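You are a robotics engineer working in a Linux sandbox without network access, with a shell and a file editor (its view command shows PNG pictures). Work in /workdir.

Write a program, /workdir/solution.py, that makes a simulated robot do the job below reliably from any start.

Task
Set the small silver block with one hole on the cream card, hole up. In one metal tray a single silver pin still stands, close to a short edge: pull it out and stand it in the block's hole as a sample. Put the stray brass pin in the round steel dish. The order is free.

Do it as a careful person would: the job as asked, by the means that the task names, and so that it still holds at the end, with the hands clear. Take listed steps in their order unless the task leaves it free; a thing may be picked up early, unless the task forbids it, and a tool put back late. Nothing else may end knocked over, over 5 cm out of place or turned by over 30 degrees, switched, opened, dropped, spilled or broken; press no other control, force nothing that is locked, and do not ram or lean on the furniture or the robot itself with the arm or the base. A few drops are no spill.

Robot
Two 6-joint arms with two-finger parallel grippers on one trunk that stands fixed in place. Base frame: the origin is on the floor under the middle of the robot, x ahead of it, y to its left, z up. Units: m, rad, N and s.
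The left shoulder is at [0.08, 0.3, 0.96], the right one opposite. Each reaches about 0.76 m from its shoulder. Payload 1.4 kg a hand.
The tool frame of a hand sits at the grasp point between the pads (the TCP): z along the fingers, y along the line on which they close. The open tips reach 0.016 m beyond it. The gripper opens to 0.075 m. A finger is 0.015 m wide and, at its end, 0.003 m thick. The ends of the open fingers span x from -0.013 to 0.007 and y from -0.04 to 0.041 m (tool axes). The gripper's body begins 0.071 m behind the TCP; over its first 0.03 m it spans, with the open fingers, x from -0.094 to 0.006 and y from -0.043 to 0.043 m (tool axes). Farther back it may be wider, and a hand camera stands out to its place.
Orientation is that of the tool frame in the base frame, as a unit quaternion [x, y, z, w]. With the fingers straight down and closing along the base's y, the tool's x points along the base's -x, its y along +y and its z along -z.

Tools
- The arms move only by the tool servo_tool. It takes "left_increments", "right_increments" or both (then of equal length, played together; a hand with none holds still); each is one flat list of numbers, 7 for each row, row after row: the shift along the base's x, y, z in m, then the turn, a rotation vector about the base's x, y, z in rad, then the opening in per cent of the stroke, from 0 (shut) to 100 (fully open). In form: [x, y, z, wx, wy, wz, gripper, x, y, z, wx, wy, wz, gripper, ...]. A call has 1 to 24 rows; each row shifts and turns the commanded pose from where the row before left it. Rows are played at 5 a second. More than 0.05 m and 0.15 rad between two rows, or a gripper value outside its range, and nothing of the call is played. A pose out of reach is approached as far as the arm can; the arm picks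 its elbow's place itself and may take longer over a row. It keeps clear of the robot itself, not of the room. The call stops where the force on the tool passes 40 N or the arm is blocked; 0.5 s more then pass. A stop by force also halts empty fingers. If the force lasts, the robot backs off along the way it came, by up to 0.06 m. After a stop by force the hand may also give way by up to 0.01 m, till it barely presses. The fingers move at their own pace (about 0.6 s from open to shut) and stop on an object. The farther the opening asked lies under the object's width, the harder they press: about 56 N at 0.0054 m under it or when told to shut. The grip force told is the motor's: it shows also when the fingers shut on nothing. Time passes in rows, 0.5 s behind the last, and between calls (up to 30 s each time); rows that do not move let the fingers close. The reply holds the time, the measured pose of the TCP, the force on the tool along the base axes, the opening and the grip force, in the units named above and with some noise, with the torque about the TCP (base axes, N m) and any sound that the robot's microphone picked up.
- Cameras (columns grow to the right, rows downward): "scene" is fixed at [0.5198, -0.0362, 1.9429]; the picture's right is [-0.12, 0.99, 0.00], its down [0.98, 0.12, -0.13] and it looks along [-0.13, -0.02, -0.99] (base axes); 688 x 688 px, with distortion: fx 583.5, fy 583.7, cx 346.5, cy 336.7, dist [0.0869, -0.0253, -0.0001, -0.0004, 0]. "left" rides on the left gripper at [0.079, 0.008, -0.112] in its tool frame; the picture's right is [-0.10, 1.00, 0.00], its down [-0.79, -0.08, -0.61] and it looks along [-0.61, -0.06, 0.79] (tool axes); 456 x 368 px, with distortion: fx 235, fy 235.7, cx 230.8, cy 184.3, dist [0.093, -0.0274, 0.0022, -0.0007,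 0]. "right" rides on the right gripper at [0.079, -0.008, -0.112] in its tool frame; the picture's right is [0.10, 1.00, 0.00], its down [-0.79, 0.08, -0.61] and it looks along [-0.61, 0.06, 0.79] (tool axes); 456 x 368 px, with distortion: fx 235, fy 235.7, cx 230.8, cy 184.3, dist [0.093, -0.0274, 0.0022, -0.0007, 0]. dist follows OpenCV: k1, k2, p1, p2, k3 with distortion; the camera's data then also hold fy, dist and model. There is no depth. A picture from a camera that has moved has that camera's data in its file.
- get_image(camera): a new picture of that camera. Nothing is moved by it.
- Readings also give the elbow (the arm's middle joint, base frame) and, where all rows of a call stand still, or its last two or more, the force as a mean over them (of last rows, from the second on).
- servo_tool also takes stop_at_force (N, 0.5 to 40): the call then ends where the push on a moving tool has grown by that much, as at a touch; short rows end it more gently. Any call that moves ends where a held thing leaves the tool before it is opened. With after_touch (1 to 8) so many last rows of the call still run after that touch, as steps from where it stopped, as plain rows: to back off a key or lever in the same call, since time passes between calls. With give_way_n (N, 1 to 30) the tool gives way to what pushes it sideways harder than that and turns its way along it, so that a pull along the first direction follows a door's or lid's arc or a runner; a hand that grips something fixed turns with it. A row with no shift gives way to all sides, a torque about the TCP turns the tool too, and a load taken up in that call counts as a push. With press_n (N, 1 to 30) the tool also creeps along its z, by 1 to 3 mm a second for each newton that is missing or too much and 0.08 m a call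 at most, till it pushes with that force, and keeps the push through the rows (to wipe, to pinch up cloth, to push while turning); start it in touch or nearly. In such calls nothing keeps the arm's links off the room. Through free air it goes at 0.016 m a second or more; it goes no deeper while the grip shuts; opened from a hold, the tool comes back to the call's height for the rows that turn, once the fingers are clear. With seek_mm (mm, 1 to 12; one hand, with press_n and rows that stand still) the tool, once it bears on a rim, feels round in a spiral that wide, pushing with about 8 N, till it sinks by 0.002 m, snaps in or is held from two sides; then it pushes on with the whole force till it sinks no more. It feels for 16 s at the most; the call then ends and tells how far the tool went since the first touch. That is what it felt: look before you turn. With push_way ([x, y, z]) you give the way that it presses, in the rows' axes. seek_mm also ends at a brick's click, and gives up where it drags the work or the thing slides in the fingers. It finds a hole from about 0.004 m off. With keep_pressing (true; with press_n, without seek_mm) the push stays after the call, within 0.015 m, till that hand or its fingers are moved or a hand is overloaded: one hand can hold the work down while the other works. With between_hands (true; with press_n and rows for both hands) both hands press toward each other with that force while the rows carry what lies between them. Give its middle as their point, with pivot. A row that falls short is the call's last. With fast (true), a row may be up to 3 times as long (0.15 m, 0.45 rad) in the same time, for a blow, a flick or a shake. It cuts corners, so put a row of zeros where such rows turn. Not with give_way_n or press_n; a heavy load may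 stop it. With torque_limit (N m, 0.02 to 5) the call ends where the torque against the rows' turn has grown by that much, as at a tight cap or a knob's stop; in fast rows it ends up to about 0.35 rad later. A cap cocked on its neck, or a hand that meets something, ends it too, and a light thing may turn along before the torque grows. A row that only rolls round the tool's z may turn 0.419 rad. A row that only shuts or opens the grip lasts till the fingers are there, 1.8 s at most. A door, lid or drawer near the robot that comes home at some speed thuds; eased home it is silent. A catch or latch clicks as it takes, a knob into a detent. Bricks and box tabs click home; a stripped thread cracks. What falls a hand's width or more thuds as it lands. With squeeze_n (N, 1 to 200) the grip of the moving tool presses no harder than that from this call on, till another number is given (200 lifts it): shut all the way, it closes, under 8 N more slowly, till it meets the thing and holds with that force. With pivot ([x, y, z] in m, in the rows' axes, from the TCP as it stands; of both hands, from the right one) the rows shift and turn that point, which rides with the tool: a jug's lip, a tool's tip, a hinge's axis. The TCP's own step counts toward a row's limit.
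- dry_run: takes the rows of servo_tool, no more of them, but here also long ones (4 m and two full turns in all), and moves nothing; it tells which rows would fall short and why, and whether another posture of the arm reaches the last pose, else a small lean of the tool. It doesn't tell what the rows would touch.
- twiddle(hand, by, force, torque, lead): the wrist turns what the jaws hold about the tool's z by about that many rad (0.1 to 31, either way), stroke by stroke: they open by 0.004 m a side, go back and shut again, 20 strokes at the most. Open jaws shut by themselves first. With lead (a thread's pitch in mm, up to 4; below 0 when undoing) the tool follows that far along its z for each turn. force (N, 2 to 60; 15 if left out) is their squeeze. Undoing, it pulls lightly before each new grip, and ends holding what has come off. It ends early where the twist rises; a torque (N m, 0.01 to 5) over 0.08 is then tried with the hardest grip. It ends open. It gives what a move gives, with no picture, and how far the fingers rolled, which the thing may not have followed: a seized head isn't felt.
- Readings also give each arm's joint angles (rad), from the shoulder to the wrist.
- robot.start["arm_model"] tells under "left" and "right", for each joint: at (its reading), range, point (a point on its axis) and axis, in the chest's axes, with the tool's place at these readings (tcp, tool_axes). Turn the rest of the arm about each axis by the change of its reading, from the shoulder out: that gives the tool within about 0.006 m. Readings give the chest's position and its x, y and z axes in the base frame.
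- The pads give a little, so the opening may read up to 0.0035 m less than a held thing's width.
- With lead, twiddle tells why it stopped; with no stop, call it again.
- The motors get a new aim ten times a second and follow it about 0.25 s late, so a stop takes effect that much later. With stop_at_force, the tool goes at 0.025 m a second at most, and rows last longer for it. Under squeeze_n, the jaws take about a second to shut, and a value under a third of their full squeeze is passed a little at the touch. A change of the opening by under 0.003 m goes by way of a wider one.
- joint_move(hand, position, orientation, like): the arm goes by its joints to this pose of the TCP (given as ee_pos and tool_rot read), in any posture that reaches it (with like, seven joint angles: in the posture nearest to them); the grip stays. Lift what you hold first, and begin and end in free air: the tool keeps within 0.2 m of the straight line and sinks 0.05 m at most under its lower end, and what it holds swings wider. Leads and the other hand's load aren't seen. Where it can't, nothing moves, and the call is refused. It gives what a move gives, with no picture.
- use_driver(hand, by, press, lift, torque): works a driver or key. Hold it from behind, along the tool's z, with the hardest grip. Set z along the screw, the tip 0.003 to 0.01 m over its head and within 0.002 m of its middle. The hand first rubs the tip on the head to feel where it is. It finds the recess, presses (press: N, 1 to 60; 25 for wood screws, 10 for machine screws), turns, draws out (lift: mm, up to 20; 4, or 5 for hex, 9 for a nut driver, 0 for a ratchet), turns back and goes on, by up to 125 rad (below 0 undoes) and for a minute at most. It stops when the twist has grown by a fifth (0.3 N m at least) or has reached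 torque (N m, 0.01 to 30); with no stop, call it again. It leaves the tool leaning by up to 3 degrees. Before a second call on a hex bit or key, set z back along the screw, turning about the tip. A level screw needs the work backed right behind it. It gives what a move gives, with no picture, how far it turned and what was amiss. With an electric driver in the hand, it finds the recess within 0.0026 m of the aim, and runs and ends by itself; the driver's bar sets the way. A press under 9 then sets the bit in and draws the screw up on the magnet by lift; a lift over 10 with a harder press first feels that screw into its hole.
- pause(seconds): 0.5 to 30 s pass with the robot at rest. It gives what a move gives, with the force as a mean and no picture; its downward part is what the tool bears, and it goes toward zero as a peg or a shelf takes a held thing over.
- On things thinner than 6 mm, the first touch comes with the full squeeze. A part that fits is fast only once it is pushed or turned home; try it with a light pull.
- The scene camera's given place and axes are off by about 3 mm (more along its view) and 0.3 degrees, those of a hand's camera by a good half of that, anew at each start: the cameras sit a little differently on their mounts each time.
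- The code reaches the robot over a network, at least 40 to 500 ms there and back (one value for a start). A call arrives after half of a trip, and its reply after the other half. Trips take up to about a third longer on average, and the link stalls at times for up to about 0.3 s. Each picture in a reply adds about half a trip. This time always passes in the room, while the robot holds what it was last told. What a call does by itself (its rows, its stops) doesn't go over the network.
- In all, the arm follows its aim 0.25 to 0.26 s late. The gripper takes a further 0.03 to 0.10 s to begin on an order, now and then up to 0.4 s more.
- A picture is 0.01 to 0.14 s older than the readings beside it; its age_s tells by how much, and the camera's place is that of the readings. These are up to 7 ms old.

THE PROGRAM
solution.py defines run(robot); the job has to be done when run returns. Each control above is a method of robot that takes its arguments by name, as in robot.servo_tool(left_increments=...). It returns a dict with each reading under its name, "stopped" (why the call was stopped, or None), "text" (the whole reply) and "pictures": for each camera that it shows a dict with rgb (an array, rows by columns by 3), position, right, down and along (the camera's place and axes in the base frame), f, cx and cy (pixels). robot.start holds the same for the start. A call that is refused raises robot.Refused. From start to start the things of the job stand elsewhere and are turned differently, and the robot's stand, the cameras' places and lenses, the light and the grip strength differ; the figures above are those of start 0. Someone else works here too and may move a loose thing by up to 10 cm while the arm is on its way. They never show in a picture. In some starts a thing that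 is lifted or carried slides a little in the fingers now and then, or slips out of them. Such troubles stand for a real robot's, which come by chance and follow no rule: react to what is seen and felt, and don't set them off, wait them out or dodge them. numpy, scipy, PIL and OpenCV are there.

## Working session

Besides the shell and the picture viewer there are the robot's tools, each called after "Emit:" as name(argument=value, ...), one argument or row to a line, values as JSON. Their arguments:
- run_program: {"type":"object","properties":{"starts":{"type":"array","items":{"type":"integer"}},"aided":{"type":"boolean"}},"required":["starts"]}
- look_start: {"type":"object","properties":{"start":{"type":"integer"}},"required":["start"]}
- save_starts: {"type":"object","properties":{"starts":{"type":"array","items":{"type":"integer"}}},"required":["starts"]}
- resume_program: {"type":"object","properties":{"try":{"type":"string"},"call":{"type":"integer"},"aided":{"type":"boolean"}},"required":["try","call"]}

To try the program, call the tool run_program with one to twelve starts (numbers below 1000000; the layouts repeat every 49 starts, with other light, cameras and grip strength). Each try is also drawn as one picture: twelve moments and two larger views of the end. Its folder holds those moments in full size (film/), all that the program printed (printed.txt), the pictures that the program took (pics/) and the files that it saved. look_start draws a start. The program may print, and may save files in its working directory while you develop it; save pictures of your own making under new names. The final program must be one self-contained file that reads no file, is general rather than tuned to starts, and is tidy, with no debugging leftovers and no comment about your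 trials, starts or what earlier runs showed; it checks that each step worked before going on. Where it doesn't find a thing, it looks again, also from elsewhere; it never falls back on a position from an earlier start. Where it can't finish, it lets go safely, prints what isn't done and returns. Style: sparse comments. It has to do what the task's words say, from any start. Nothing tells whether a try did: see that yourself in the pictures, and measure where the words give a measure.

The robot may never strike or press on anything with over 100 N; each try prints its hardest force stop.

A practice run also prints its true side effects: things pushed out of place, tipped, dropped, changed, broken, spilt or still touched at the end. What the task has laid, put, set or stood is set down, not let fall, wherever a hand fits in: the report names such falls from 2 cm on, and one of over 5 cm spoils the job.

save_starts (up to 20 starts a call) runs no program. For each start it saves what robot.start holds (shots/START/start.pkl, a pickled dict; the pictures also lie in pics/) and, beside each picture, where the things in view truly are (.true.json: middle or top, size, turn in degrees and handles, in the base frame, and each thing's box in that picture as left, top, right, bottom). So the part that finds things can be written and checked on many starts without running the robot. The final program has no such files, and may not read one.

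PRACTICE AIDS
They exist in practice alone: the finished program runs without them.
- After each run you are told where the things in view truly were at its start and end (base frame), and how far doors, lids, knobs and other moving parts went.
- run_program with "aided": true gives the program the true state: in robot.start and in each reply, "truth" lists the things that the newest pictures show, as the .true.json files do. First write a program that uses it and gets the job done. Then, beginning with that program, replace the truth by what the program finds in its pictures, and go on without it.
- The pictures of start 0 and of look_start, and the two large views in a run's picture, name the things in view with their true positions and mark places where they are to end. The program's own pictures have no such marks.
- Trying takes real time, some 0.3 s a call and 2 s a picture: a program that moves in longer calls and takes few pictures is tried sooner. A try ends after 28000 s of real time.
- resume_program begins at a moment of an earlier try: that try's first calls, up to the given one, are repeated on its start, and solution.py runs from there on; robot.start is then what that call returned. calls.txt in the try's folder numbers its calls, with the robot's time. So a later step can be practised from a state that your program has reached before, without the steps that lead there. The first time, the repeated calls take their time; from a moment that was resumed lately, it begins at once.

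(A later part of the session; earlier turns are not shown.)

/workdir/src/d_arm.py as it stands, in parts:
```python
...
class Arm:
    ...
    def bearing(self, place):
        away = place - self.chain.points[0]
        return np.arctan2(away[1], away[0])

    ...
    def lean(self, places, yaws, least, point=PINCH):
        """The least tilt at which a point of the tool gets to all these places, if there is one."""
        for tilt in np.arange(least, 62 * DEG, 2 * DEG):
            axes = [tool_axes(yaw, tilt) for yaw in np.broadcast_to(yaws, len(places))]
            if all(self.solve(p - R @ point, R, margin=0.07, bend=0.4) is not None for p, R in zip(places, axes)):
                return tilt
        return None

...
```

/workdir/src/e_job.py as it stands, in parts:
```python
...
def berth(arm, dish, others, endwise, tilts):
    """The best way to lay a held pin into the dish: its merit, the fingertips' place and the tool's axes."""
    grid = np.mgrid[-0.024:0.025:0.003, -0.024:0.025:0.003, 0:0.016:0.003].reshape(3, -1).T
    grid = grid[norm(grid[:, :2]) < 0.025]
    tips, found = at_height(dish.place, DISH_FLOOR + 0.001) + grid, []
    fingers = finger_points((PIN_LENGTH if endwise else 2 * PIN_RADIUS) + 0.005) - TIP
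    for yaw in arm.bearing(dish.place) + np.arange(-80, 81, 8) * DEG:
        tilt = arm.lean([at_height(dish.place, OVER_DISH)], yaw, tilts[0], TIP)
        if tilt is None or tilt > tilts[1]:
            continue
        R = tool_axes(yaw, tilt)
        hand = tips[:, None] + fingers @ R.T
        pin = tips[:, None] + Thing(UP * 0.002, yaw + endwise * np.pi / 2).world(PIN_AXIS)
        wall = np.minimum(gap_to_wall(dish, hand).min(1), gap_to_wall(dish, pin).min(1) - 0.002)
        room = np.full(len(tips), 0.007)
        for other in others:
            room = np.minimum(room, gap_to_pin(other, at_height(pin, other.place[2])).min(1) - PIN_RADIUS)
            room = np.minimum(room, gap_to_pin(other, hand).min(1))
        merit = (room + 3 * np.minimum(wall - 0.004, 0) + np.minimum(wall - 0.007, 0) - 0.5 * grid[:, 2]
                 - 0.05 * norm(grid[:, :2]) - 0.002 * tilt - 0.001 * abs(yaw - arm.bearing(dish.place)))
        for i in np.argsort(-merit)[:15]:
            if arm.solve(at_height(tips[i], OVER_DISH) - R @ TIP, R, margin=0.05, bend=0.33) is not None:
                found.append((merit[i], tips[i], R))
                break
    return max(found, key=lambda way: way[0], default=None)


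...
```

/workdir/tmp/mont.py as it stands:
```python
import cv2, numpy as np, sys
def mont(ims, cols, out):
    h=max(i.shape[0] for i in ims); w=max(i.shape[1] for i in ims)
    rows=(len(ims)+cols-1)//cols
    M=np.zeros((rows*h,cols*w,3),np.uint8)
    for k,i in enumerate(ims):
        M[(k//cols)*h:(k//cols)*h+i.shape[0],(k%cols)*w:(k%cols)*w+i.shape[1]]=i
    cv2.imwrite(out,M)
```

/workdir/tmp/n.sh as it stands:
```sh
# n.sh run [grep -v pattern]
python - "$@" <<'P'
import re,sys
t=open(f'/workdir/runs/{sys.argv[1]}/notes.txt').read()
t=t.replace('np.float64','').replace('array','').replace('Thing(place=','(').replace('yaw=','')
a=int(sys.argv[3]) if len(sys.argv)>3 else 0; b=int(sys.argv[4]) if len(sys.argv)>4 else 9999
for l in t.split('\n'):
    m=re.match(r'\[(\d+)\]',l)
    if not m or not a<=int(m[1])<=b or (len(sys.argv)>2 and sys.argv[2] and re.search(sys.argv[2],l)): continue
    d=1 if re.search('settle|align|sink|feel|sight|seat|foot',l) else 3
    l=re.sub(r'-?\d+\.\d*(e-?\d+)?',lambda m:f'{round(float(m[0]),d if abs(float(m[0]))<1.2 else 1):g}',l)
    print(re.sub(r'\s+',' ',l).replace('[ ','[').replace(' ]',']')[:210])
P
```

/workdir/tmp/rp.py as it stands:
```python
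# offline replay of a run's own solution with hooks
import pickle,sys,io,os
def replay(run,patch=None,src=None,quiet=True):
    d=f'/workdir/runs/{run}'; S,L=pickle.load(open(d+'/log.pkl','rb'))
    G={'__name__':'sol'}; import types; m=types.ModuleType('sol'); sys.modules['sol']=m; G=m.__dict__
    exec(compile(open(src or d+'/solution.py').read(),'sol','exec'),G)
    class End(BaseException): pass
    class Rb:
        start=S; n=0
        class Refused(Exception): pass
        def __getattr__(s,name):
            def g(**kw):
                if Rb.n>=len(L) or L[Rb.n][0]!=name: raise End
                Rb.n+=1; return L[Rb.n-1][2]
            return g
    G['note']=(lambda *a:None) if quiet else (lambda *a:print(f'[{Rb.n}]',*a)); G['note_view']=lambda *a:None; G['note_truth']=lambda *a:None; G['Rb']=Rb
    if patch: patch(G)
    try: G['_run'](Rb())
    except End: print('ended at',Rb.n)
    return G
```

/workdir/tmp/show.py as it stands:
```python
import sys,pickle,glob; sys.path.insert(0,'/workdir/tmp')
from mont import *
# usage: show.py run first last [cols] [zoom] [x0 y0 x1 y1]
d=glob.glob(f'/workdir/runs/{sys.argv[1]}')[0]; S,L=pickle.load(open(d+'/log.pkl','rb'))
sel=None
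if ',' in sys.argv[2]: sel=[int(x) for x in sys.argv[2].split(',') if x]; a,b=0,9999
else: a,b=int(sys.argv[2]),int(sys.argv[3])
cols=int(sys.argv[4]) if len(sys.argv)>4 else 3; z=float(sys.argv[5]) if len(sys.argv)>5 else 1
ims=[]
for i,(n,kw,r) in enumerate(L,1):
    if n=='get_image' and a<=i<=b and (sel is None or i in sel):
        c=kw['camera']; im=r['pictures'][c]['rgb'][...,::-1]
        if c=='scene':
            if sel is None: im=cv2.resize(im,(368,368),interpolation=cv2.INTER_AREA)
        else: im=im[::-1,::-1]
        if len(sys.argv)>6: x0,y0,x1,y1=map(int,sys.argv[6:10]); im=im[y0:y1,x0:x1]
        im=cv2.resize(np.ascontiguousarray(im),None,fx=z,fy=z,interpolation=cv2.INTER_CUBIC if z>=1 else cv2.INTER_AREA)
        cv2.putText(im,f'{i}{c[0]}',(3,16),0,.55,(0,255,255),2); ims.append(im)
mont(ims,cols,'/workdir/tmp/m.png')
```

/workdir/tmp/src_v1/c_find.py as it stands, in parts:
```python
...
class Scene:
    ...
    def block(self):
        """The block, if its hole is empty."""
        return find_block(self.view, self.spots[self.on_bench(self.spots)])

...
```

```bash
cd /workdir && sh tmp/n.sh 018_start107 '' 41 99
```

```text
[41] now 289 True [-16 14.4 -6] [3.7 -5 -2] [26.2 43.8 38.3 70.6 90.7 0.4]
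[42] again 289 True [-16 14.4 -6.1] [3.7 -5 -2] [26.2 43.8 38.3 70.6 90.7 0.4]
[44] paused 289 True [-16 14.3 -6] [3.7 -5 -2] [26.3 43.8 38.4 70.6 90.7 0.4]
[46] wiggled 289 True [-15.9 14.9 -6.1] [3.8 -4.9 -1.9] [26.4 42.9 40.4 69 90.4 0.2]
[48] dz-0.01 294 True [-15.3 15.2 -5.7] [3.8 -4.9 -1.9] [26.4 41.9 45.6 65.5 90.4 0.2]
[50] dz-0.02 294 True [-14.6 15.5 -5] [3.8 -4.9 -1.8] [26.4 41 49.7 62.2 90.4 0.2]
[52] dz-0.03 290 True [-14.1 15.4 -4.7] [3.9 -4.9 -1.8] [26.4 40.1 52.9 59.6 90.4 0.2]
[54] dz-0.04 276 True [-13.8 15.3 -4.5] [3.9 -4.9 -1.8] [26.4 39.6 56.6 56.6 90.4 0.3]
[56] dz-0.03 282 True [-14.7 15.6 -4.8] [3.9 -4.9 -1.8] [26.3 39.9 54.5 58.5 90.4 0.2]
[58] dz-0.02 294 True [-14.8 15.2 -4.9] [3.9 -4.9 -1.8] [26.4 40.4 50.6 61.3 90.4 0.2]
[60] dz-0.01 289 True [-15.3 15.3 -5.2] [3.9 -5 -1.9] [26.4 41.2 45.7 64.8 90.4 0.2]
[62] dz0 287 True [-16.1 15.2 -5.7] [3.9 -5 -1.9] [26.4 41.9 42.1 67.9 90.4 0.2]
[64] dz0.01 275 True [-17.3 14.9 -6.2] [3.9 -5 -1.9] [26.4 44.2 34.5 72.5 90.4 0.2]
[64] real time 28.2 cpu 7.5
```

```bash
cd /workdir/tmp && cat > g2.py <<'E'
from rp import *
import numpy as np,sys
np.set_printoptions(precision=2,suppress=True,linewidth=200)
def patch(G):
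    DEG=G['DEG']
    def bg(s,block,goal):
        arm=s.right; print(block,goal,arm.errors[:6]/DEG)
        for seed in ('parked','home'):
          if seed=='home': arm.goal=arm.chain.home
          for quarter in range(4):
            yaw=G['wrap'](block.yaw+quarter*np.pi/2)
            P=[G['at_height'](t.place,0.942) for t in (block,goal)]
            a=arm.lean(P[:1],yaw,16*DEG); b=arm.lean(P[1:],arm.bearing(goal.place),16*DEG); c=arm.lean(P,[yaw,arm.bearing(goal.place)],16*DEG)
            print(seed,round((yaw-arm.bearing(block.place))/DEG),[x and round(x/DEG) for x in (a,b,c)])
        raise SystemExit
    G['Job'].block_grip=bg
for r in sys.argv[1:]:
    try: replay(r,patch)
    except SystemExit: pass
E
python g2.py 017_start113 017_start115; cd ..; sh tmp/n.sh 017_start114 'lying|survey|settle|sight|seat' 0 90 | tr '\n' ';'; python tmp/show.py 017_start114 10,13,14,37,38,39,170,174 0 3 1.3
```

```text
Thing(place=array([0.55, 0.3 , 0.92]), yaw=np.float64(2.750907687438848)) Thing(place=array([ 0.63, -0.06,  0.9 ]), yaw=np.float64(2.1780548764416174)) [ 0.46 -0.37 -0.4  -1.98  2.32 -0.04]
parked 106 [None, 44, None]
parked -164 [None, 44, None]
parked -74 [None, 44, None]
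parked 16 [None, 44, None]
home 106 [None, 44, None]
home -164 [None, 44, None]
home -74 [None, 44, None]
home 16 [None, 44, None]
Thing(place=array([0.67, 0.12, 0.92]), yaw=np.float64(1.6167059713358014)) Thing(place=array([ 0.54, -0.4 ,  0.9 ]), yaw=np.float64(0.4658580608903375)) [-0.14  0.08  0.04 -1.03  1.59  2.13]
parked 58 [None, 16, None]
parked -212 [None, 16, None]
parked -122 [None, 16, None]
parked -32 [None, 16, None]
home 58 [None, 16, None]
home -212 [None, 16, None]
home -122 [None, 16, None]
home -32 [None, 16, None]
[10] grip True 1.9 48;[14] confirm pin [0.377 0.657 0];[16] sink [-0.7 -0.7 7.8] [2.4 0 -5];[17] sink [-0.2 0.6 7.5] [2.2 -0.9 -7.2];[19] width 0;[19] TROUBLE the left hand has missed its grip;[30] grip True 2.3 46;[34] confirm pin [-0.015 0.203 0];[37] sink [-0.5 0.1 4.3] [2.3 -0.9 -0.5];[38] sink [-0.4 -0.5 2.7] [2.5 -0.4 -1.4];[39] sink [1 -0.5 0.9] [1.2 -0.1 -2.2];[40] sink [2.9 -1.1 1] [-1.1 0.7 -3.3];[41] sink [3.9 -1.6 0.7] [-2.6 1.7 -3.9];[42] sink [3.7 -1.2 0.6] [-2.9 1.7 -4.9];[43] sink [3.9 -1.6 0.4] [-3.6 2.6 -5.7];[44] width 45.2;[44] TROUBLE the left hand has missed its grip;[55] grip True 2.1 44;[58] confirm pin [0.047 0.097 0];[62] sink [-0.5 0.1 9.8] [2.4 -0.6 -7];[64] width 0;[64] TROUBLE the left hand has missed its grip;[75] grip True 3.2 46;[78] confirm pin [-0.051 0.299 0];[82] sink [-1.2 0.3 7.1] [3.1 -0.6 -5.4];[83] sink [-0.3 -0.7 7.4] [2.7 0.3 -8.1];[85] width 38.7;[89] confirm dish [-1.9 2.4 0];
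```

View /workdir/tmp/m.png

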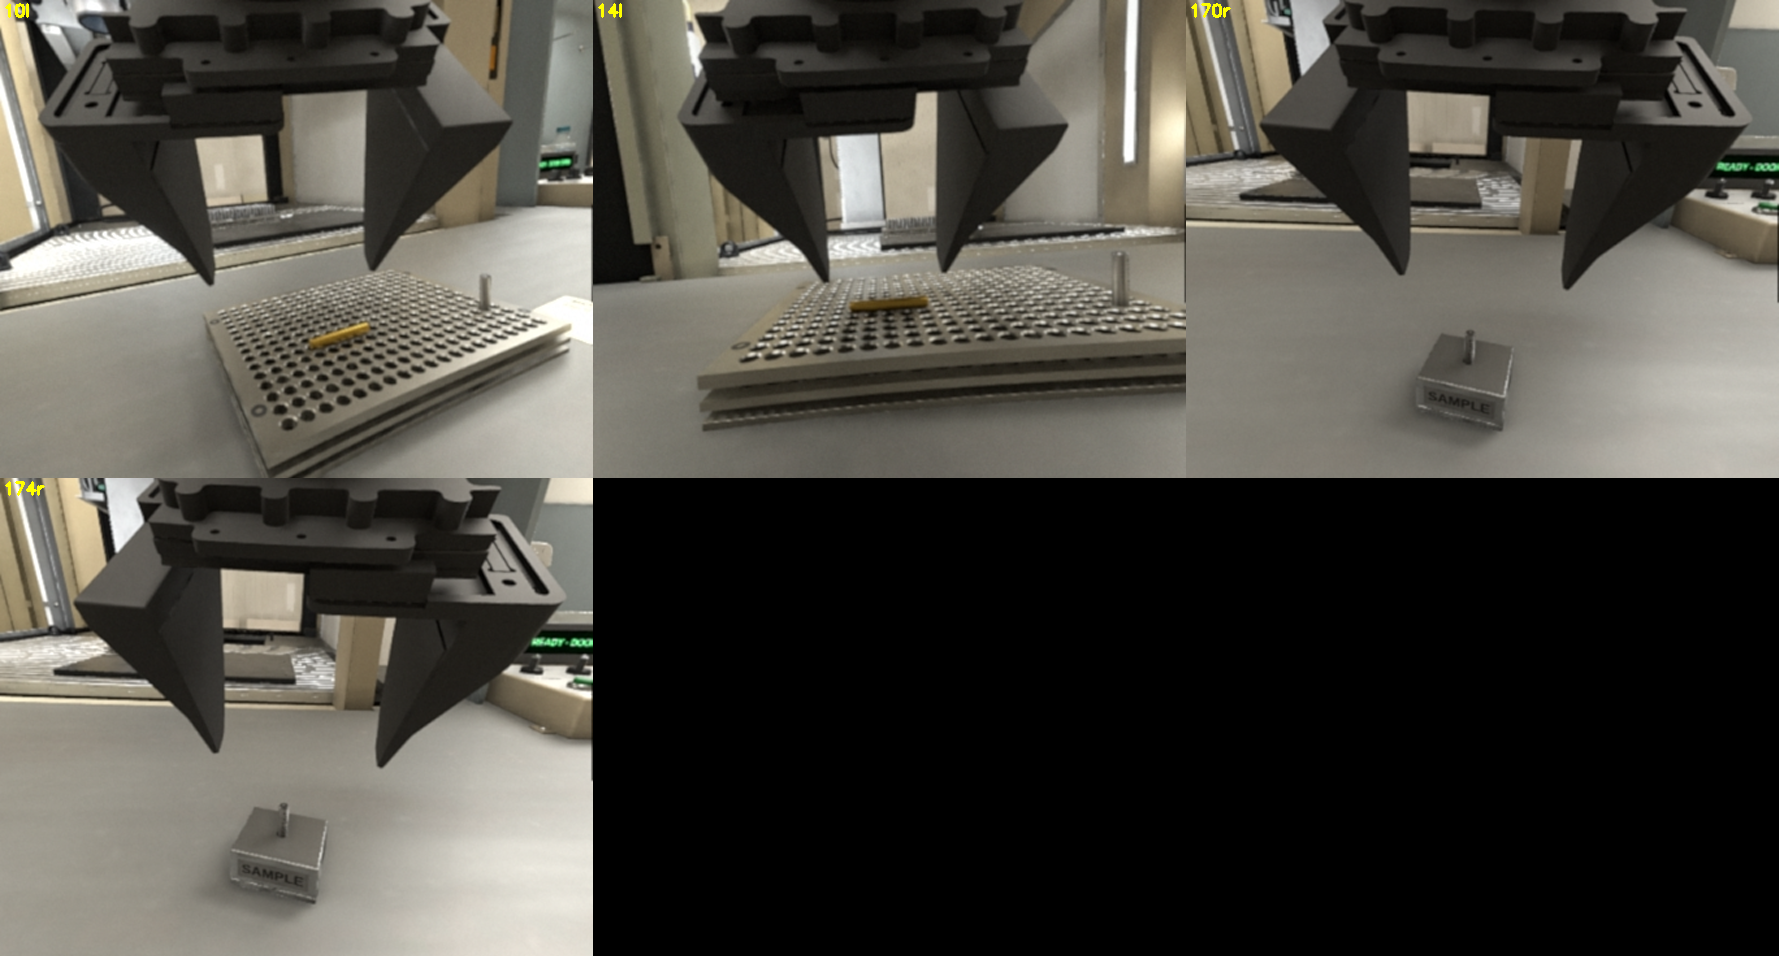

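```bash
cd /workdir && wc -l src/*.py && cat b.sh && cat src/a_base.py src/b_tray.py
```

```text
  206 src/a_base.py
  114 src/b_tray.py
  256 src/c_find.py
  316 src/d_arm.py
  485 src/e_job.py
   37 src/z_shim.py
 1414 total
# usage: b.sh extra-file|- [replay-run N]
cd /workdir; X=$1; [ "$X" = "-" ] && X=""
cat src/[a-y]*.py $X src/z_shim.py > solution.py
[ -n "$2" ] && sed -i "s/^_REPLAY = None/_REPLAY = ('$2', $3)/" solution.py
python -m py_compile solution.py
"""Stands the silver pin in the block, sets the block on the card, and puts the brass pin in the dish."""
import copy
from collections import Counter
from contextlib import suppress
from dataclasses import dataclass
from itertools import islice

import cv2
import numpy as np
from scipy import ndimage
from scipy.optimize import least_squares, minimize
from scipy.spatial import cKDTree
from scipy.spatial.transform import Rotation

DEG = np.pi / 180
UP = np.array([0.0, 0.0, 1.0])

BENCH = 0.900
TRAY_TOP = BENCH + 0.019
TRAY_SIZE = np.array([0.142, 0.192])
GRID = np.array([15, 20])
PITCH = 0.0087
BLOCK_TOP = BENCH + 0.024
BLOCK_SIZE = np.array([0.050, 0.040])
BLOCK_WEIGHT = 3.7
HOLE_RADIUS = 0.00325
CARD_SIZE = np.array([0.105, 0.074])
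DISH_RADIUS = 0.044
DISH_FLOOR_RADIUS = 0.036
DISH_RIM = BENCH + 0.035
DISH_FLOOR = BENCH + 0.004
OVER_DISH = DISH_RIM + 0.012
CLEAR = BENCH + 0.085
PIN_RADIUS = 0.003
PIN_LENGTH = 0.040
PIN_PROUD = 0.024
PIN_AXIS = np.linspace([-PIN_LENGTH / 2, 0], [PIN_LENGTH / 2, 0], 11)

TRIES = 5
STROKE = 0.075
PINCH = np.array([-0.001, 0.0, 0.008])
TIP = np.array([0.006, 0.0, 0.016])
FINGER = np.array([[[0.007, 0.004, 0.017], [0.001, 0.004, 0.017], [0.001, -0.001, 0.017], [0.007, -0.001, 0.017]],
                   [[0.007, 0.009, -0.01], [-0.013, 0.009, -0.01], [-0.013, -0.001, -0.01], [0.007, -0.001, -0.01]],
                   [[0.007, 0.028, -0.05], [-0.03, 0.028, -0.05], [-0.03, -0.001, -0.05], [0.007, -0.001, -0.05]],
                   [[0.007, 0.028, -0.08], [-0.03, 0.028, -0.08], [-0.03, -0.04, -0.08], [0.007, -0.04, -0.08]]])
FINGERTIPS = np.array([[0.0055, -0.0396, 0.016], [0.0055, 0.0396, 0.016]])


class Trouble(Exception):
    """A step did not work out."""


# ---------------------------------------------------------------- geometry

def rot(vector):
    return cv2.Rodrigues(np.asarray(vector, float))[0]


def rotvec(R):
    return Rotation.from_matrix(R).as_rotvec()


def norm(a):
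    return np.linalg.norm(a, axis=-1)


def wrap(angle, period=2 * np.pi):
    return (angle + period / 2) % period - period / 2


def heading(yaw):
    return np.array([np.cos(yaw), np.sin(yaw), 0.0])


def at_height(xy, z):
    xy = np.asarray(xy, float)[..., :2]
    return np.concatenate([xy, np.broadcast_to(z, xy.shape[:-1])[..., None]], -1)


def tool_axes(yaw, tilt):
    """Jaws closing level and across `yaw`, fingers swung out from straight down by `tilt`."""
    return rot(UP * yaw) @ rot([0, -tilt, 0]) @ np.diag([-1.0, 1.0, -1.0])


@dataclass
class Thing:
    place: np.ndarray
    yaw: float = 0.0

    def world(self, local):
        return self.place + at_height(local, 0.0) @ rot(UP * self.yaw).T

    def box(self, size):
        top = self.world(np.array([[-1, -1], [1, -1], [1, 1], [-1, 1]]) * size / 2)
        return np.concatenate([top, at_height(top, BENCH)])

    def local(self, points):
        return (at_height(points, 0.0) - self.place) @ rot(UP * self.yaw)[:, :2]


# ---------------------------------------------------------------- pictures

def blur(image, sigma):
    return cv2.GaussianBlur(image, (0, 0), sigma)


def sample(image, uv):
    return ndimage.map_coordinates(image, [uv[..., 1], uv[..., 0]], order=1, mode="nearest")


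def peaks(score, floor, size):
    """Local maxima as sub-pixel (row, column), strongest first, and their values."""
    top = (score == cv2.dilate(score, np.ones((size, size)))) & (score > floor)
    top[[0, -1]] = top[:, [0, -1]] = False
    i, j = np.nonzero(top)
    mid = score[i, j]
    shift = [0.5 * (a - b) / (a + b - 2 * mid - 1e-9)
             for a, b in ((score[i - 1, j], score[i + 1, j]), (score[i, j - 1], score[i, j + 1]))]
    order = np.argsort(-mid)
    return np.c_[i + shift[0], j + shift[1]][order], mid[order]


class View:
    """One picture with the pose of its camera."""

    def __init__(self, picture):
        self.rgb = np.asarray(picture["rgb"], np.float32)
        self.shade = np.log(self.rgb.mean(2) + 12)
        self.p = np.array(picture["position"], float)
        axes = np.array([picture["right"], picture["down"], picture["along"]])
        self.R = Rotation.from_matrix(axes.T).as_matrix()
        self.focal = np.array([picture["f"], picture.get("fy", picture["f"])])
        self.centre = np.array([picture["cx"], picture["cy"]])
        self.dist = np.array(picture.get("dist", np.zeros(5)), float)
        self.free = np.pad(np.ones(np.array(self.shade.shape) - 4, np.float32), 2)

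    def distort(self, xy):
        k1, k2, p1, p2, k3 = self.dist
        x, y = np.moveaxis(np.clip(xy, -1.3, 1.3), -1, 0)
        r = np.minimum(x * x + y * y, 2.0)
        skew = np.stack([2 * p1 * x * y + p2 * (r + 2 * x * x), p1 * (r + 2 * y * y) + 2 * p2 * x * y], -1)
        return xy * (1 + r * (k1 + r * (k2 + r * k3)))[..., None] + skew

    def project(self, points):
        c = (np.asarray(points) - self.p) @ self.R
        return self.distort(c[..., :2] / np.maximum(c[..., 2:], 1e-4)) * self.focal + self.centre

    def ray(self, uv):
        xy = seen = (np.asarray(uv) - self.centre) / self.focal
        for _ in range(8):
            xy = xy + seen - self.distort(xy)
        way = at_height(xy, 1.0) @ self.R.T
        return way / norm(way)[..., None]

    def locate(self, uv, z):
        way = self.ray(uv)
        return self.p + way * ((z - self.p[2]) / np.minimum(way[..., 2], -1e-3))[..., None]

    def without(self, points):
        """The view with what these points span left out."""
        view = copy.copy(self)
        view.free = self.free.copy()
        points = np.reshape(points, (-1, 3))
        points = points[(points - self.p) @ self.R[:, 2] > 0.01]
        if len(points):
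            cv2.fillConvexPoly(view.free, cv2.convexHull(np.round(self.project(points)).astype(np.int32)), 0)
        return view

    def shows(self, points):
        return sample(self.free, self.project(np.atleast_2d(points))) > 0.99


def yellowness(view):
    red, green, blue = np.moveaxis(view.rgb + 12, -1, 0)
    return np.log((red + green) / (2 * blue))


class Plan:
    """A view redrawn from straight above on a level plane; rows run along x, columns along y."""

    def __init__(self, view, area, z, step):
        centre, half = area
        count = (np.broadcast_to(half, 2) / step).astype(int)
        self.view, self.step, self.z = view, step, z
        self.origin = np.asarray(centre[:2]) - count * step
        self.points = self.world(np.stack(np.indices(2 * count + 1), -1))
        self.uv = view.project(self.points).astype(np.float32)
        self.shade = self.redraw(view.shade)
        self.free = self.redraw(view.free) > 0.99

    def redraw(self, image):
        return cv2.remap(image, self.uv, None, cv2.INTER_CUBIC, borderMode=cv2.BORDER_REPLICATE)

    def world(self, cells):
        return at_height(self.origin + np.asarray(cells) * self.step, self.z)

    def dark_spots(self, floor):
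        """Places of dark spots of a pin hole's size, and their contrast."""
        score = blur(self.shade, 0.0035 / self.step) - blur(self.shade, 0.0018 / self.step)
        size = int(0.002 / self.step) * 2 + 1
        score[cv2.erode(self.free.astype(np.uint8), np.ones((2 * size - 1,) * 2)) == 0] = 0
        cells, contrast = peaks(score, floor, size)
        return self.world(cells), contrast


# ---------------------------------------------------------------- the tray

TRAY_HOLES = (np.stack(np.indices(GRID), -1) - (GRID - 1) / 2) * PITCH


def warp(H, cells):
    q = at_height(cells, 1.0) @ H.T
    return q[..., :2] / q[..., 2:]


def grow_lattice(spots, yaw):
    """The largest hole lattice among the spots: its cells, their spots and the map between both."""
    best = np.zeros((0, 2), int), np.zeros((0, 2)), np.eye(3)
    if len(spots) < 30:
        return best
    tree = cKDTree(spots)
    axes = rot(UP * yaw)[:2, :2].T * PITCH
    steps = [(spots[tree.query(spots + a)[1]] - spots[tree.query(spots - a)[1]]) / 2 for a in axes]
    misfit = sum(tree.query(spots + i * steps[0] + j * steps[1])[0] for i in (-1, 0, 1) for j in (-1, 0, 1))
    misfit += sum(norm(step - a) > 0.35 * PITCH for step, a in zip(steps, axes))
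    for seed in np.argsort(misfit)[:5]:
        H = np.array([[*steps[0][seed], 0], [*steps[1][seed], 0], [*spots[seed], 1]]).T
        for reach in (1, 2, 3, 4, 6, 8, 11, 15, 20, 20):
            cells = np.mgrid[-reach:reach + 1, -reach:reach + 1].reshape(2, -1).T
            gap, index = tree.query(np.nan_to_num(warp(H, cells)))
            cells, hits = cells[gap < 0.17 * PITCH], spots[index[gap < 0.17 * PITCH]]
            if len(cells) < 7 or misfit[seed] > 1:
                break
            if reach < 3:
                H[:2] = np.linalg.lstsq(at_height(cells, 1.0), hits, rcond=None)[0].T
            else:
                H = cv2.findHomography(cells.astype(float), hits)[0]
            if H is None:
                break
            if len(cells) >= len(best[0]):
                best = cells, hits, H.copy()
    return best


def match_tray(spots, guess):
    """Pairs spots with the tray's holes; tells also whether the grid's edges left no doubt."""
    cells, hits, H = grow_lattice(spots[:, :2], guess.yaw)
    if len(cells) < 60:
        return None
    filled = np.zeros((81, 81), np.float32)
    filled[tuple((cells + 40).T)] = 1
    count = cv2.matchTemplate(filled, np.ones(GRID, np.float32), cv2.TM_CCORR)
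    corners = np.stack(np.indices(count.shape), -1).reshape(-1, 2) - 40
    away = norm(warp(H, corners + (GRID - 1) / 2) - guess.place[:2])
    second, first = np.sort(count.ravel())[-2:]
    sure = first - second > 2.5
    cells = cells - corners[np.argmax(count) if sure else np.argmin(away)]
    inside = ((cells >= 0) & (cells < GRID)).all(1)
    if inside.sum() < 0.8 * first:
        return None
    return TRAY_HOLES[tuple(cells[inside].T)], at_height(hits[inside], TRAY_TOP), sure


def fit_thing(local, points):
    a, b = local - local.mean(0), points[:, :2] - points[:, :2].mean(0)
    yaw = np.arctan2(np.sum(a[:, 0] * b[:, 1] - a[:, 1] * b[:, 0]), np.sum(a * b))
    return Thing(points.mean(0) - rot(UP * yaw) @ at_height(local.mean(0), 0.0), yaw)


def fit_camera(view, points, uv):
    """The view with its camera put where it sees the points at these pixels."""
    fitted = copy.copy(view)

    def misfit(x):
        fitted.p, fitted.R = view.p + 0.01 * x[:3], rot(0.05 * x[3:]) @ view.R
        return (fitted.project(points) - uv).ravel()

    misfit(least_squares(misfit, np.zeros(6), loss="soft_l1", f_scale=0.3).x)
    return fitted


def find_tray(view, area):
    spots = Plan(view, area, TRAY_TOP, 0.001).dark_spots(0.03)[0]
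    spots = spots[cKDTree(spots).query_ball_point(spots, 2.5 * PITCH, return_length=True) >= 7]
    pairs = cKDTree(spots).query_pairs(1.15 * PITCH, output_type="ndarray")
    links = spots[pairs[:, 0]] - spots[pairs[:, 1]]
    yaw = np.angle(np.sum(np.exp(4j * np.arctan2(links[:, 1], links[:, 0])))) / 4
    matches = [match_tray(spots, Thing(np.zeros(3), yaw + turn)) for turn in (0, np.pi / 2)]
    matches = [m for m in matches if m and m[2] and len(m[0]) > 170]
    return fit_thing(*max(matches, key=lambda m: len(m[0]))[:2]) if matches else None


def oddness(view, tray):
    """For each hole, how much the space above it differs from that above its neighbours."""
    holes = tray.world(TRAY_HOLES)
    side = np.cross(holes - view.p, UP)
    side /= norm(side)[..., None]
    height, across = np.mgrid[0.001:PIN_PROUD:14j, -0.0025:0.0025:5j].reshape(2, -1, 1)
    body = holes[:, :, None] + height * UP + across * side[:, :, None]
    behind = view.locate(view.project(body), TRAY_TOP)
    free = view.free * (cv2.dilate(yellowness(view), np.ones((5, 5))) < 0.7)
    image = np.where(free > 0, view.shade, np.nan)
    seen, odd = sample(image, view.project(body)), []
    for step in ((1, 0), (-1, 0), (0, 1), (0, -1), (1, 1), (1, -1), (-1, 1), (-1, -1)):
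        change = sample(image, view.project(behind + tray.world(PITCH * np.array(step)) - tray.place)) - seen
        count = np.isfinite(change).sum(-1)
        odd.append(np.where(count > 45, np.nansum(np.minimum(np.abs(change), 0.5), -1) / (count + 1e-9), np.nan))
    return np.fmin.reduce(odd)


def find_standing_pin(views, tray):
    """The hole in which a pin stands."""
    odd = np.array([oddness(view, tray) for view in views])
    odd = np.nan_to_num(odd - np.nanmedian(odd, (1, 2), keepdims=True), nan=0.02)
    score = np.sqrt(np.maximum(odd, 0)).mean(0) ** 2
    note("  pin?", np.unravel_index(np.argmax(score), GRID), np.sort(score.ravel())[-4:], odd.reshape(len(odd), -1)[:, np.argmax(score)])
    return tray.world(TRAY_HOLES.reshape(-1, 2)[np.argmax(score)]) if score.max() > 0.06 else None
```

```bash
cd /workdir && cat src/c_find.py
```

```text
# ---------------------------------------------------------------- outlines

TURNS = 24


def rectangle(size, pieces=(1, 1)):
    """Anticlockwise edge pieces, each as its two ends."""
    corners = np.array([[-1, -1], [1, -1], [1, 1], [-1, 1], [-1, -1]]) * size / 2
    stops = np.concatenate([np.linspace(corners[i], corners[i + 1], pieces[i % 2], endpoint=False)
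                            for i in range(4)])
    return np.stack([stops, np.roll(stops, -1, 0)], 1)


def ring(radius, count):
    angles = np.arange(count) * 2 * np.pi / count
    return radius * np.c_[np.cos(angles), np.sin(angles)]


def circle(radius, pieces):
    stops = ring(radius * (1 + (np.pi / pieces) ** 2 / 3), pieces)
    return np.stack([stops, np.roll(stops, -1, 0)], 1)


def edge_strength(view, pieces, image=None):
    """How plainly a step or a thin line runs along each piece; nan where the piece is hidden."""
    ends = view.project(pieces)
    along = ends[..., 1, :] - ends[..., 0, :]
    across = along[..., ::-1] * [1, -1] / (norm(along)[..., None] + 1e-9)
    uv = ends[..., :1, :] + np.linspace(0.08, 0.92, 10)[:, None] * along[..., None, :]
    offsets = np.arange(-3, 3.1, 0.75)
    strip = uv[..., None, :] + offsets[:, None] * across[..., None, None, :]
    profile = sample(view.shade if image is None else image, strip).mean(-2)
    window = np.exp(-offsets ** 2 / 4)
    wave = np.exp(1j * offsets)
    gabor = window * (wave - wave @ window / window.sum())
    strength = np.abs(profile @ gabor) / np.abs(gabor.imag).sum() * 2
    return np.where(sample(view.free, uv).min(-1) > 0.99, strength, np.nan)


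def support(strength, scale=0.1):
    return np.nan_to_num(strength / (strength + scale), nan=0.25).mean(-1)


def climb(score, steps):
    """The offsets from zero, searched with these first steps, at which the score is highest."""
    simplex = np.vstack([np.zeros(len(steps)), np.eye(len(steps))]) - 0.25
    found = minimize(lambda x: -score(x * steps), simplex[0], method="Nelder-Mead",
                     options={"initial_simplex": simplex, "xatol": 0.03, "fatol": 1e-3, "maxfev": 250})
    return found.x * steps, -found.fun


def shifted(thing, x):
    return Thing(thing.place + [x[0], x[1], 0.0], thing.yaw + (x[2] if len(x) > 2 else 0.0))


def fit_outline(view, guess, edges, turn=0.06, image=None):
    """The pose near the guess at which a thing's edges lie best on the picture's, and how well they do."""
    x, score = climb(lambda x: support(edge_strength(view, edges(shifted(guess, x)), image)),
                     np.array([0.002, 0.002, turn] if turn else [0.002, 0.002]))
    return shifted(guess, x), score


def line_steps(image):
    """For each direction of a half turn, the step across a short line: left side minus right."""
    down, right = np.gradient(blur(image, 0.7))
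    x, y = np.mgrid[-6:7, -6:7]
    maps = []
    for angle in np.arange(TURNS) * np.pi / TURNS:
        c, s = np.cos(angle), np.sin(angle)
        kernel = np.exp(-(y * c - x * s) ** 2 / 0.8) * (np.hypot(x, y) < 6.2)
        maps.append(3 * cv2.filter2D((c * right - s * down).astype(np.float32), -1, kernel / kernel.sum()))
    return np.array(maps)


def edge_maps(plan):
    strength = np.abs(line_steps(plan.shade))
    strength = np.array([cv2.dilate(m, np.ones((2, 2))) for m in np.maximum(2 * strength - strength.max(0), 0)])
    return strength / (strength + 0.08)


def search(plan, maps, pieces, turns, count):
    """The likeliest poses of an outline."""
    maps = np.where(plan.free, maps, np.float32(0.2))
    scores = np.zeros((turns, *plan.free.shape), np.float32)
    for turn, score in enumerate(scores):
        for a, b in Thing(np.zeros(3), turn * np.pi / TURNS).world(pieces)[..., :2]:
            way = round(np.arctan2(*(b - a)[::-1]) / np.pi * TURNS) % len(maps)
            score += np.roll(maps[way], -np.round((a + b) / 2 / plan.step).astype(int), (0, 1))
    cells = peaks(scores.max(0), 0.21 * len(pieces), 5)[0][:count]
    yaws = scores.argmax(0)[tuple(np.round(cells).astype(int).T)] * np.pi / TURNS
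    return [Thing(*found) for found in zip(plan.world(cells), yaws)]


def best_of(candidates):
    return max(candidates, key=lambda pair: pair[0], default=(0, None))[1]


# ---------------------------------------------------------------- the loose things

def block_edges(view, block):
    top = block.world(rectangle(BLOCK_SIZE, (2, 2)))
    facing = np.sum(np.cross(top[:, 1] - top[:, 0], UP) * (view.p - top[:, 0]), 1) > 0.2 * norm(view.p - block.place)
    drop = UP * (BLOCK_TOP - BENCH)
    edges = [top, top[facing] - drop]
    if view.p[2] - block.place[2] < 0.8 * norm(view.p - block.place):
        corners = top[::2, 0][facing[::2] | np.roll(facing[::2], 1)]
        edges.append(np.stack([corners, corners - drop], 1))
    return np.concatenate(edges)


def top_marks(view, block):
    """How much the middle of the block's top stands out, and how uneven the rest of it is."""
    around = np.concatenate([ring(radius, 16) for radius in (0.010, 0.0125, 0.015)])
    middle = np.concatenate([ring(radius, 8) for radius in (0.001, 0.0025, 0.004)])
    shade = sample(view.shade, view.project(block.world(around)))
    plane = np.linalg.lstsq(at_height(around, 1.0), shade, rcond=None)[0]
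    mark = np.abs(sample(view.shade, view.project(block.world(middle))) - plane[2])
    return np.sort(mark)[-4:].mean(), np.percentile(np.abs(shade - at_height(around, 1.0) @ plane), 75)


def find_empty_block(view, area):
    found = []
    for hole in Plan(view, area, BLOCK_TOP, 0.001).dark_spots(0.05)[0]:
        mark, rough = top_marks(view, Thing(hole))
        if mark > 0.3 + 8 * rough:
            turned = [Thing(hole, yaw) for yaw in np.arange(0, 180, 2) * DEG]
            found += [(support(edge_strength(view, block_edges(view, block))), block) for block in turned]
    return best_of(pair for pair in found if pair[0] > 0.38)


def find_block(view, area):
    """The block by its edges, for when the pin hides its hole."""
    plan, found = Plan(view, area, BLOCK_TOP, 0.0015), []
    guesses = search(plan, edge_maps(plan), rectangle(BLOCK_SIZE, (3, 2)), TURNS, 10)
    for guess in filter(None, [find_empty_block(view, area), *guesses]):
        block, score = fit_outline(view, guess, lambda block: block_edges(view, block))
        mark, rough = top_marks(view, block)
        if score > 0.42 and mark > 0.06 + 1.5 * rough:
            found.append((score - rough, block))
    return best_of(found)


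def track_hole(view, near, foot, doubt):
    """The block's hole from what shows of it beside the held pin."""
    plan = Plan(view, (near, 0.013), near[2], 0.0002)
    base, upper = view.locate(view.project([foot, foot + UP * 0.015]), near[2])
    along, across = np.moveaxis(Thing(base, np.arctan2(*(upper - base)[1::-1])).local(plan.points), -1, 0)
    beside = plan.free & (np.hypot(np.minimum(along, 0), across) > PIN_RADIUS + 0.0001)
    light = np.exp(plan.shade) - 12
    dark = np.clip(2.5 - 4 * light / np.median(light[norm(plan.points - near) < 0.011]), -1, 1) * beside
    disc = (np.hypot(*np.mgrid[-18:19, -18:19]) * plan.step < HOLE_RADIUS).astype(np.float32)
    share = cv2.filter2D(dark, -1, disc / disc.sum())
    best = np.unravel_index(np.argmax(share - 0.02 * np.log1p((norm(plan.points - near) / doubt) ** 2)), share.shape)
    return plan.points[best]


def hole_showing(view, hole):
    """How long the black stretch across the hole is, along the line of sight."""
    light = np.exp(view.shade) - 12
    across = Thing(hole, np.arctan2(*(hole - view.p)[1::-1])).world(np.linspace([-0.005, 0], [0.003, 0], 40))
    top = np.median(sample(light, view.project(Thing(hole).world(ring(0.008, 24)))))
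    return 0.008 * np.mean(sample(light, view.project(across)) < 0.3 * top)


def find_card(view, area):
    tint = view.shade + yellowness(view)
    plan = Plan(view, area, BENCH, 0.002)
    steps = line_steps(plan.redraw(tint))
    steps = np.maximum(np.concatenate([steps, -steps]), 0)
    outline, found = rectangle(CARD_SIZE, (4, 3)), []
    for guess in search(plan, steps / (steps + 0.1), outline, TURNS, 4):
        card, score = fit_outline(view, guess, lambda card: card.world(outline), image=tint)
        inner, outer = (card.world(rectangle(CARD_SIZE + grow, (4, 3)).mean(1)) for grow in (-0.008, 0.008))
        seen = view.shows(inner) & view.shows(outer)
        brighter = sample(tint, view.project(inner)) > sample(tint, view.project(outer)) + 0.05
        if score > 0.42 and seen.sum() >= 6 and brighter[seen].mean() > 0.7:
            found.append((score, card))
    return best_of(found)


def find_dish(view, area):
    plan, found = Plan(view, area, DISH_RIM, 0.002), []
    for guess in search(plan, edge_maps(plan), circle(DISH_RADIUS, 16), 1, 6):
        dish, score = fit_outline(view, guess, lambda dish: dish.world(circle(DISH_RADIUS, 24)), turn=0)
        inner, outer = (np.median(sample(yellowness(view), view.project(dish.world(ring(radius, 24)))))
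                        for radius in (0.03, 0.062))
        if score > 0.45 and abs(inner - outer) < 0.25:
            found.append((score, dish))
    return best_of(found)


def find_brass(view, area, z):
    """The brass pin, taken to lie with its axis at this height."""
    plan, found = Plan(view, area, z, 0.001 if np.max(area[1]) > 0.15 else 0.0005), []
    if not plan.free.any():
        return None
    tint = blur(plan.redraw(yellowness(view)), 0.0011 / plan.step)
    tint = (tint - np.median(tint[plan.free])) * plan.free
    redness = plan.redraw(np.log((view.rgb[..., 0] + 12) / (view.rgb[..., 1] + 12)))
    redness -= np.median(redness)
    labels, _ = ndimage.label(tint > 0.18)
    for label, box in enumerate(ndimage.find_objects(labels), 1):
        patch = tint[box] * (labels[box] == label)
        core = patch > 0.45 * np.percentile(patch[patch > 0], 90)
        points = plan.points[box][core]
        if len(points) * plan.step ** 2 < 6e-5:
            continue
        axis = np.linalg.svd(points - points.mean(0), full_matrices=False)[2][0]
        pin = Thing(points.mean(0), np.arctan2(axis[1], axis[0]))
        low, high = np.percentile(pin.local(points), [1, 99], axis=0)
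        length, width = high - low
        strength = patch[core].mean()
        if 0.022 < length < 0.056 and width < 0.022 and redness[box][core].mean() < 0.55 * strength:
            found.append((strength, Thing(pin.world([(low[0] + high[0]) / 2, 0]), pin.yaw)))
    return best_of(found)


def gap_to_pin(pin, points):
    along, across = np.moveaxis(np.abs(pin.local(points)), -1, 0)
    return np.maximum(along - PIN_LENGTH / 2, np.hypot(across, points[..., 2] - pin.place[2]) - PIN_RADIUS)


def bar_scores(plan, usable):
    """For each turn and place, how much a lying pin's outline there stands out from even ground."""
    ground = ndimage.median_filter(plan.shade, footprint=np.indices((21, 21)).sum(0) % 4 == 0)
    busy = np.abs(plan.shade - ground) + 1.5 * np.hypot(*np.gradient(blur(plan.shade, 0.7)))
    busy = np.where(usable, busy / (busy + 0.12), 0.25).astype(np.float32)
    x, y = np.mgrid[-30:31, -30:31] * plan.step
    scores = []
    for angle in np.arange(TURNS) * np.pi / TURNS:
        along, across = np.abs(x * np.cos(angle) + y * np.sin(angle)), np.abs(y * np.cos(angle) - x * np.sin(angle))
        gap = np.maximum(along - PIN_LENGTH / 2, across - PIN_RADIUS)
        inside, beside = gap < 0.0003, (gap > 0.002) & (gap < 0.0065)
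        scores.append(cv2.filter2D(busy, -1, inside / inside.sum() - beside / beside.sum()))
    return np.array(scores)


def find_lying_pins(plan, usable, floor):
    """Steel pins that lie on even ground, the plainest first."""
    scores, pins = bar_scores(plan, usable), []
    for cell, score in zip(*peaks(scores.max(0) * usable, floor, 7)):
        by_turn = scores[:, round(cell[0]), round(cell[1])]
        weight = np.maximum(by_turn - 0.7 * score, 0)
        pin = Thing(plan.world(cell), np.angle(weight @ np.exp(2j * np.pi * np.arange(TURNS) / TURNS)) / 2)
        if all(gap_to_pin(other, pin.world(PIN_AXIS)).min() > 0.001 for other in pins):
            pins.append(pin)
            note("  lying", pin.place, pin.yaw / DEG, score)
    return pins


def pins_in_dish(view, dish):
    plan = Plan(view, (dish.place, 0.05), DISH_FLOOR + PIN_RADIUS, 0.001)
    through_mouth = norm(view.locate(plan.uv, DISH_RIM) - dish.place) < DISH_RADIUS - 0.004
    return find_lying_pins(plan, through_mouth & (norm(dish.local(plan.points)) < DISH_FLOOR_RADIUS - 0.003), 0.2)
```

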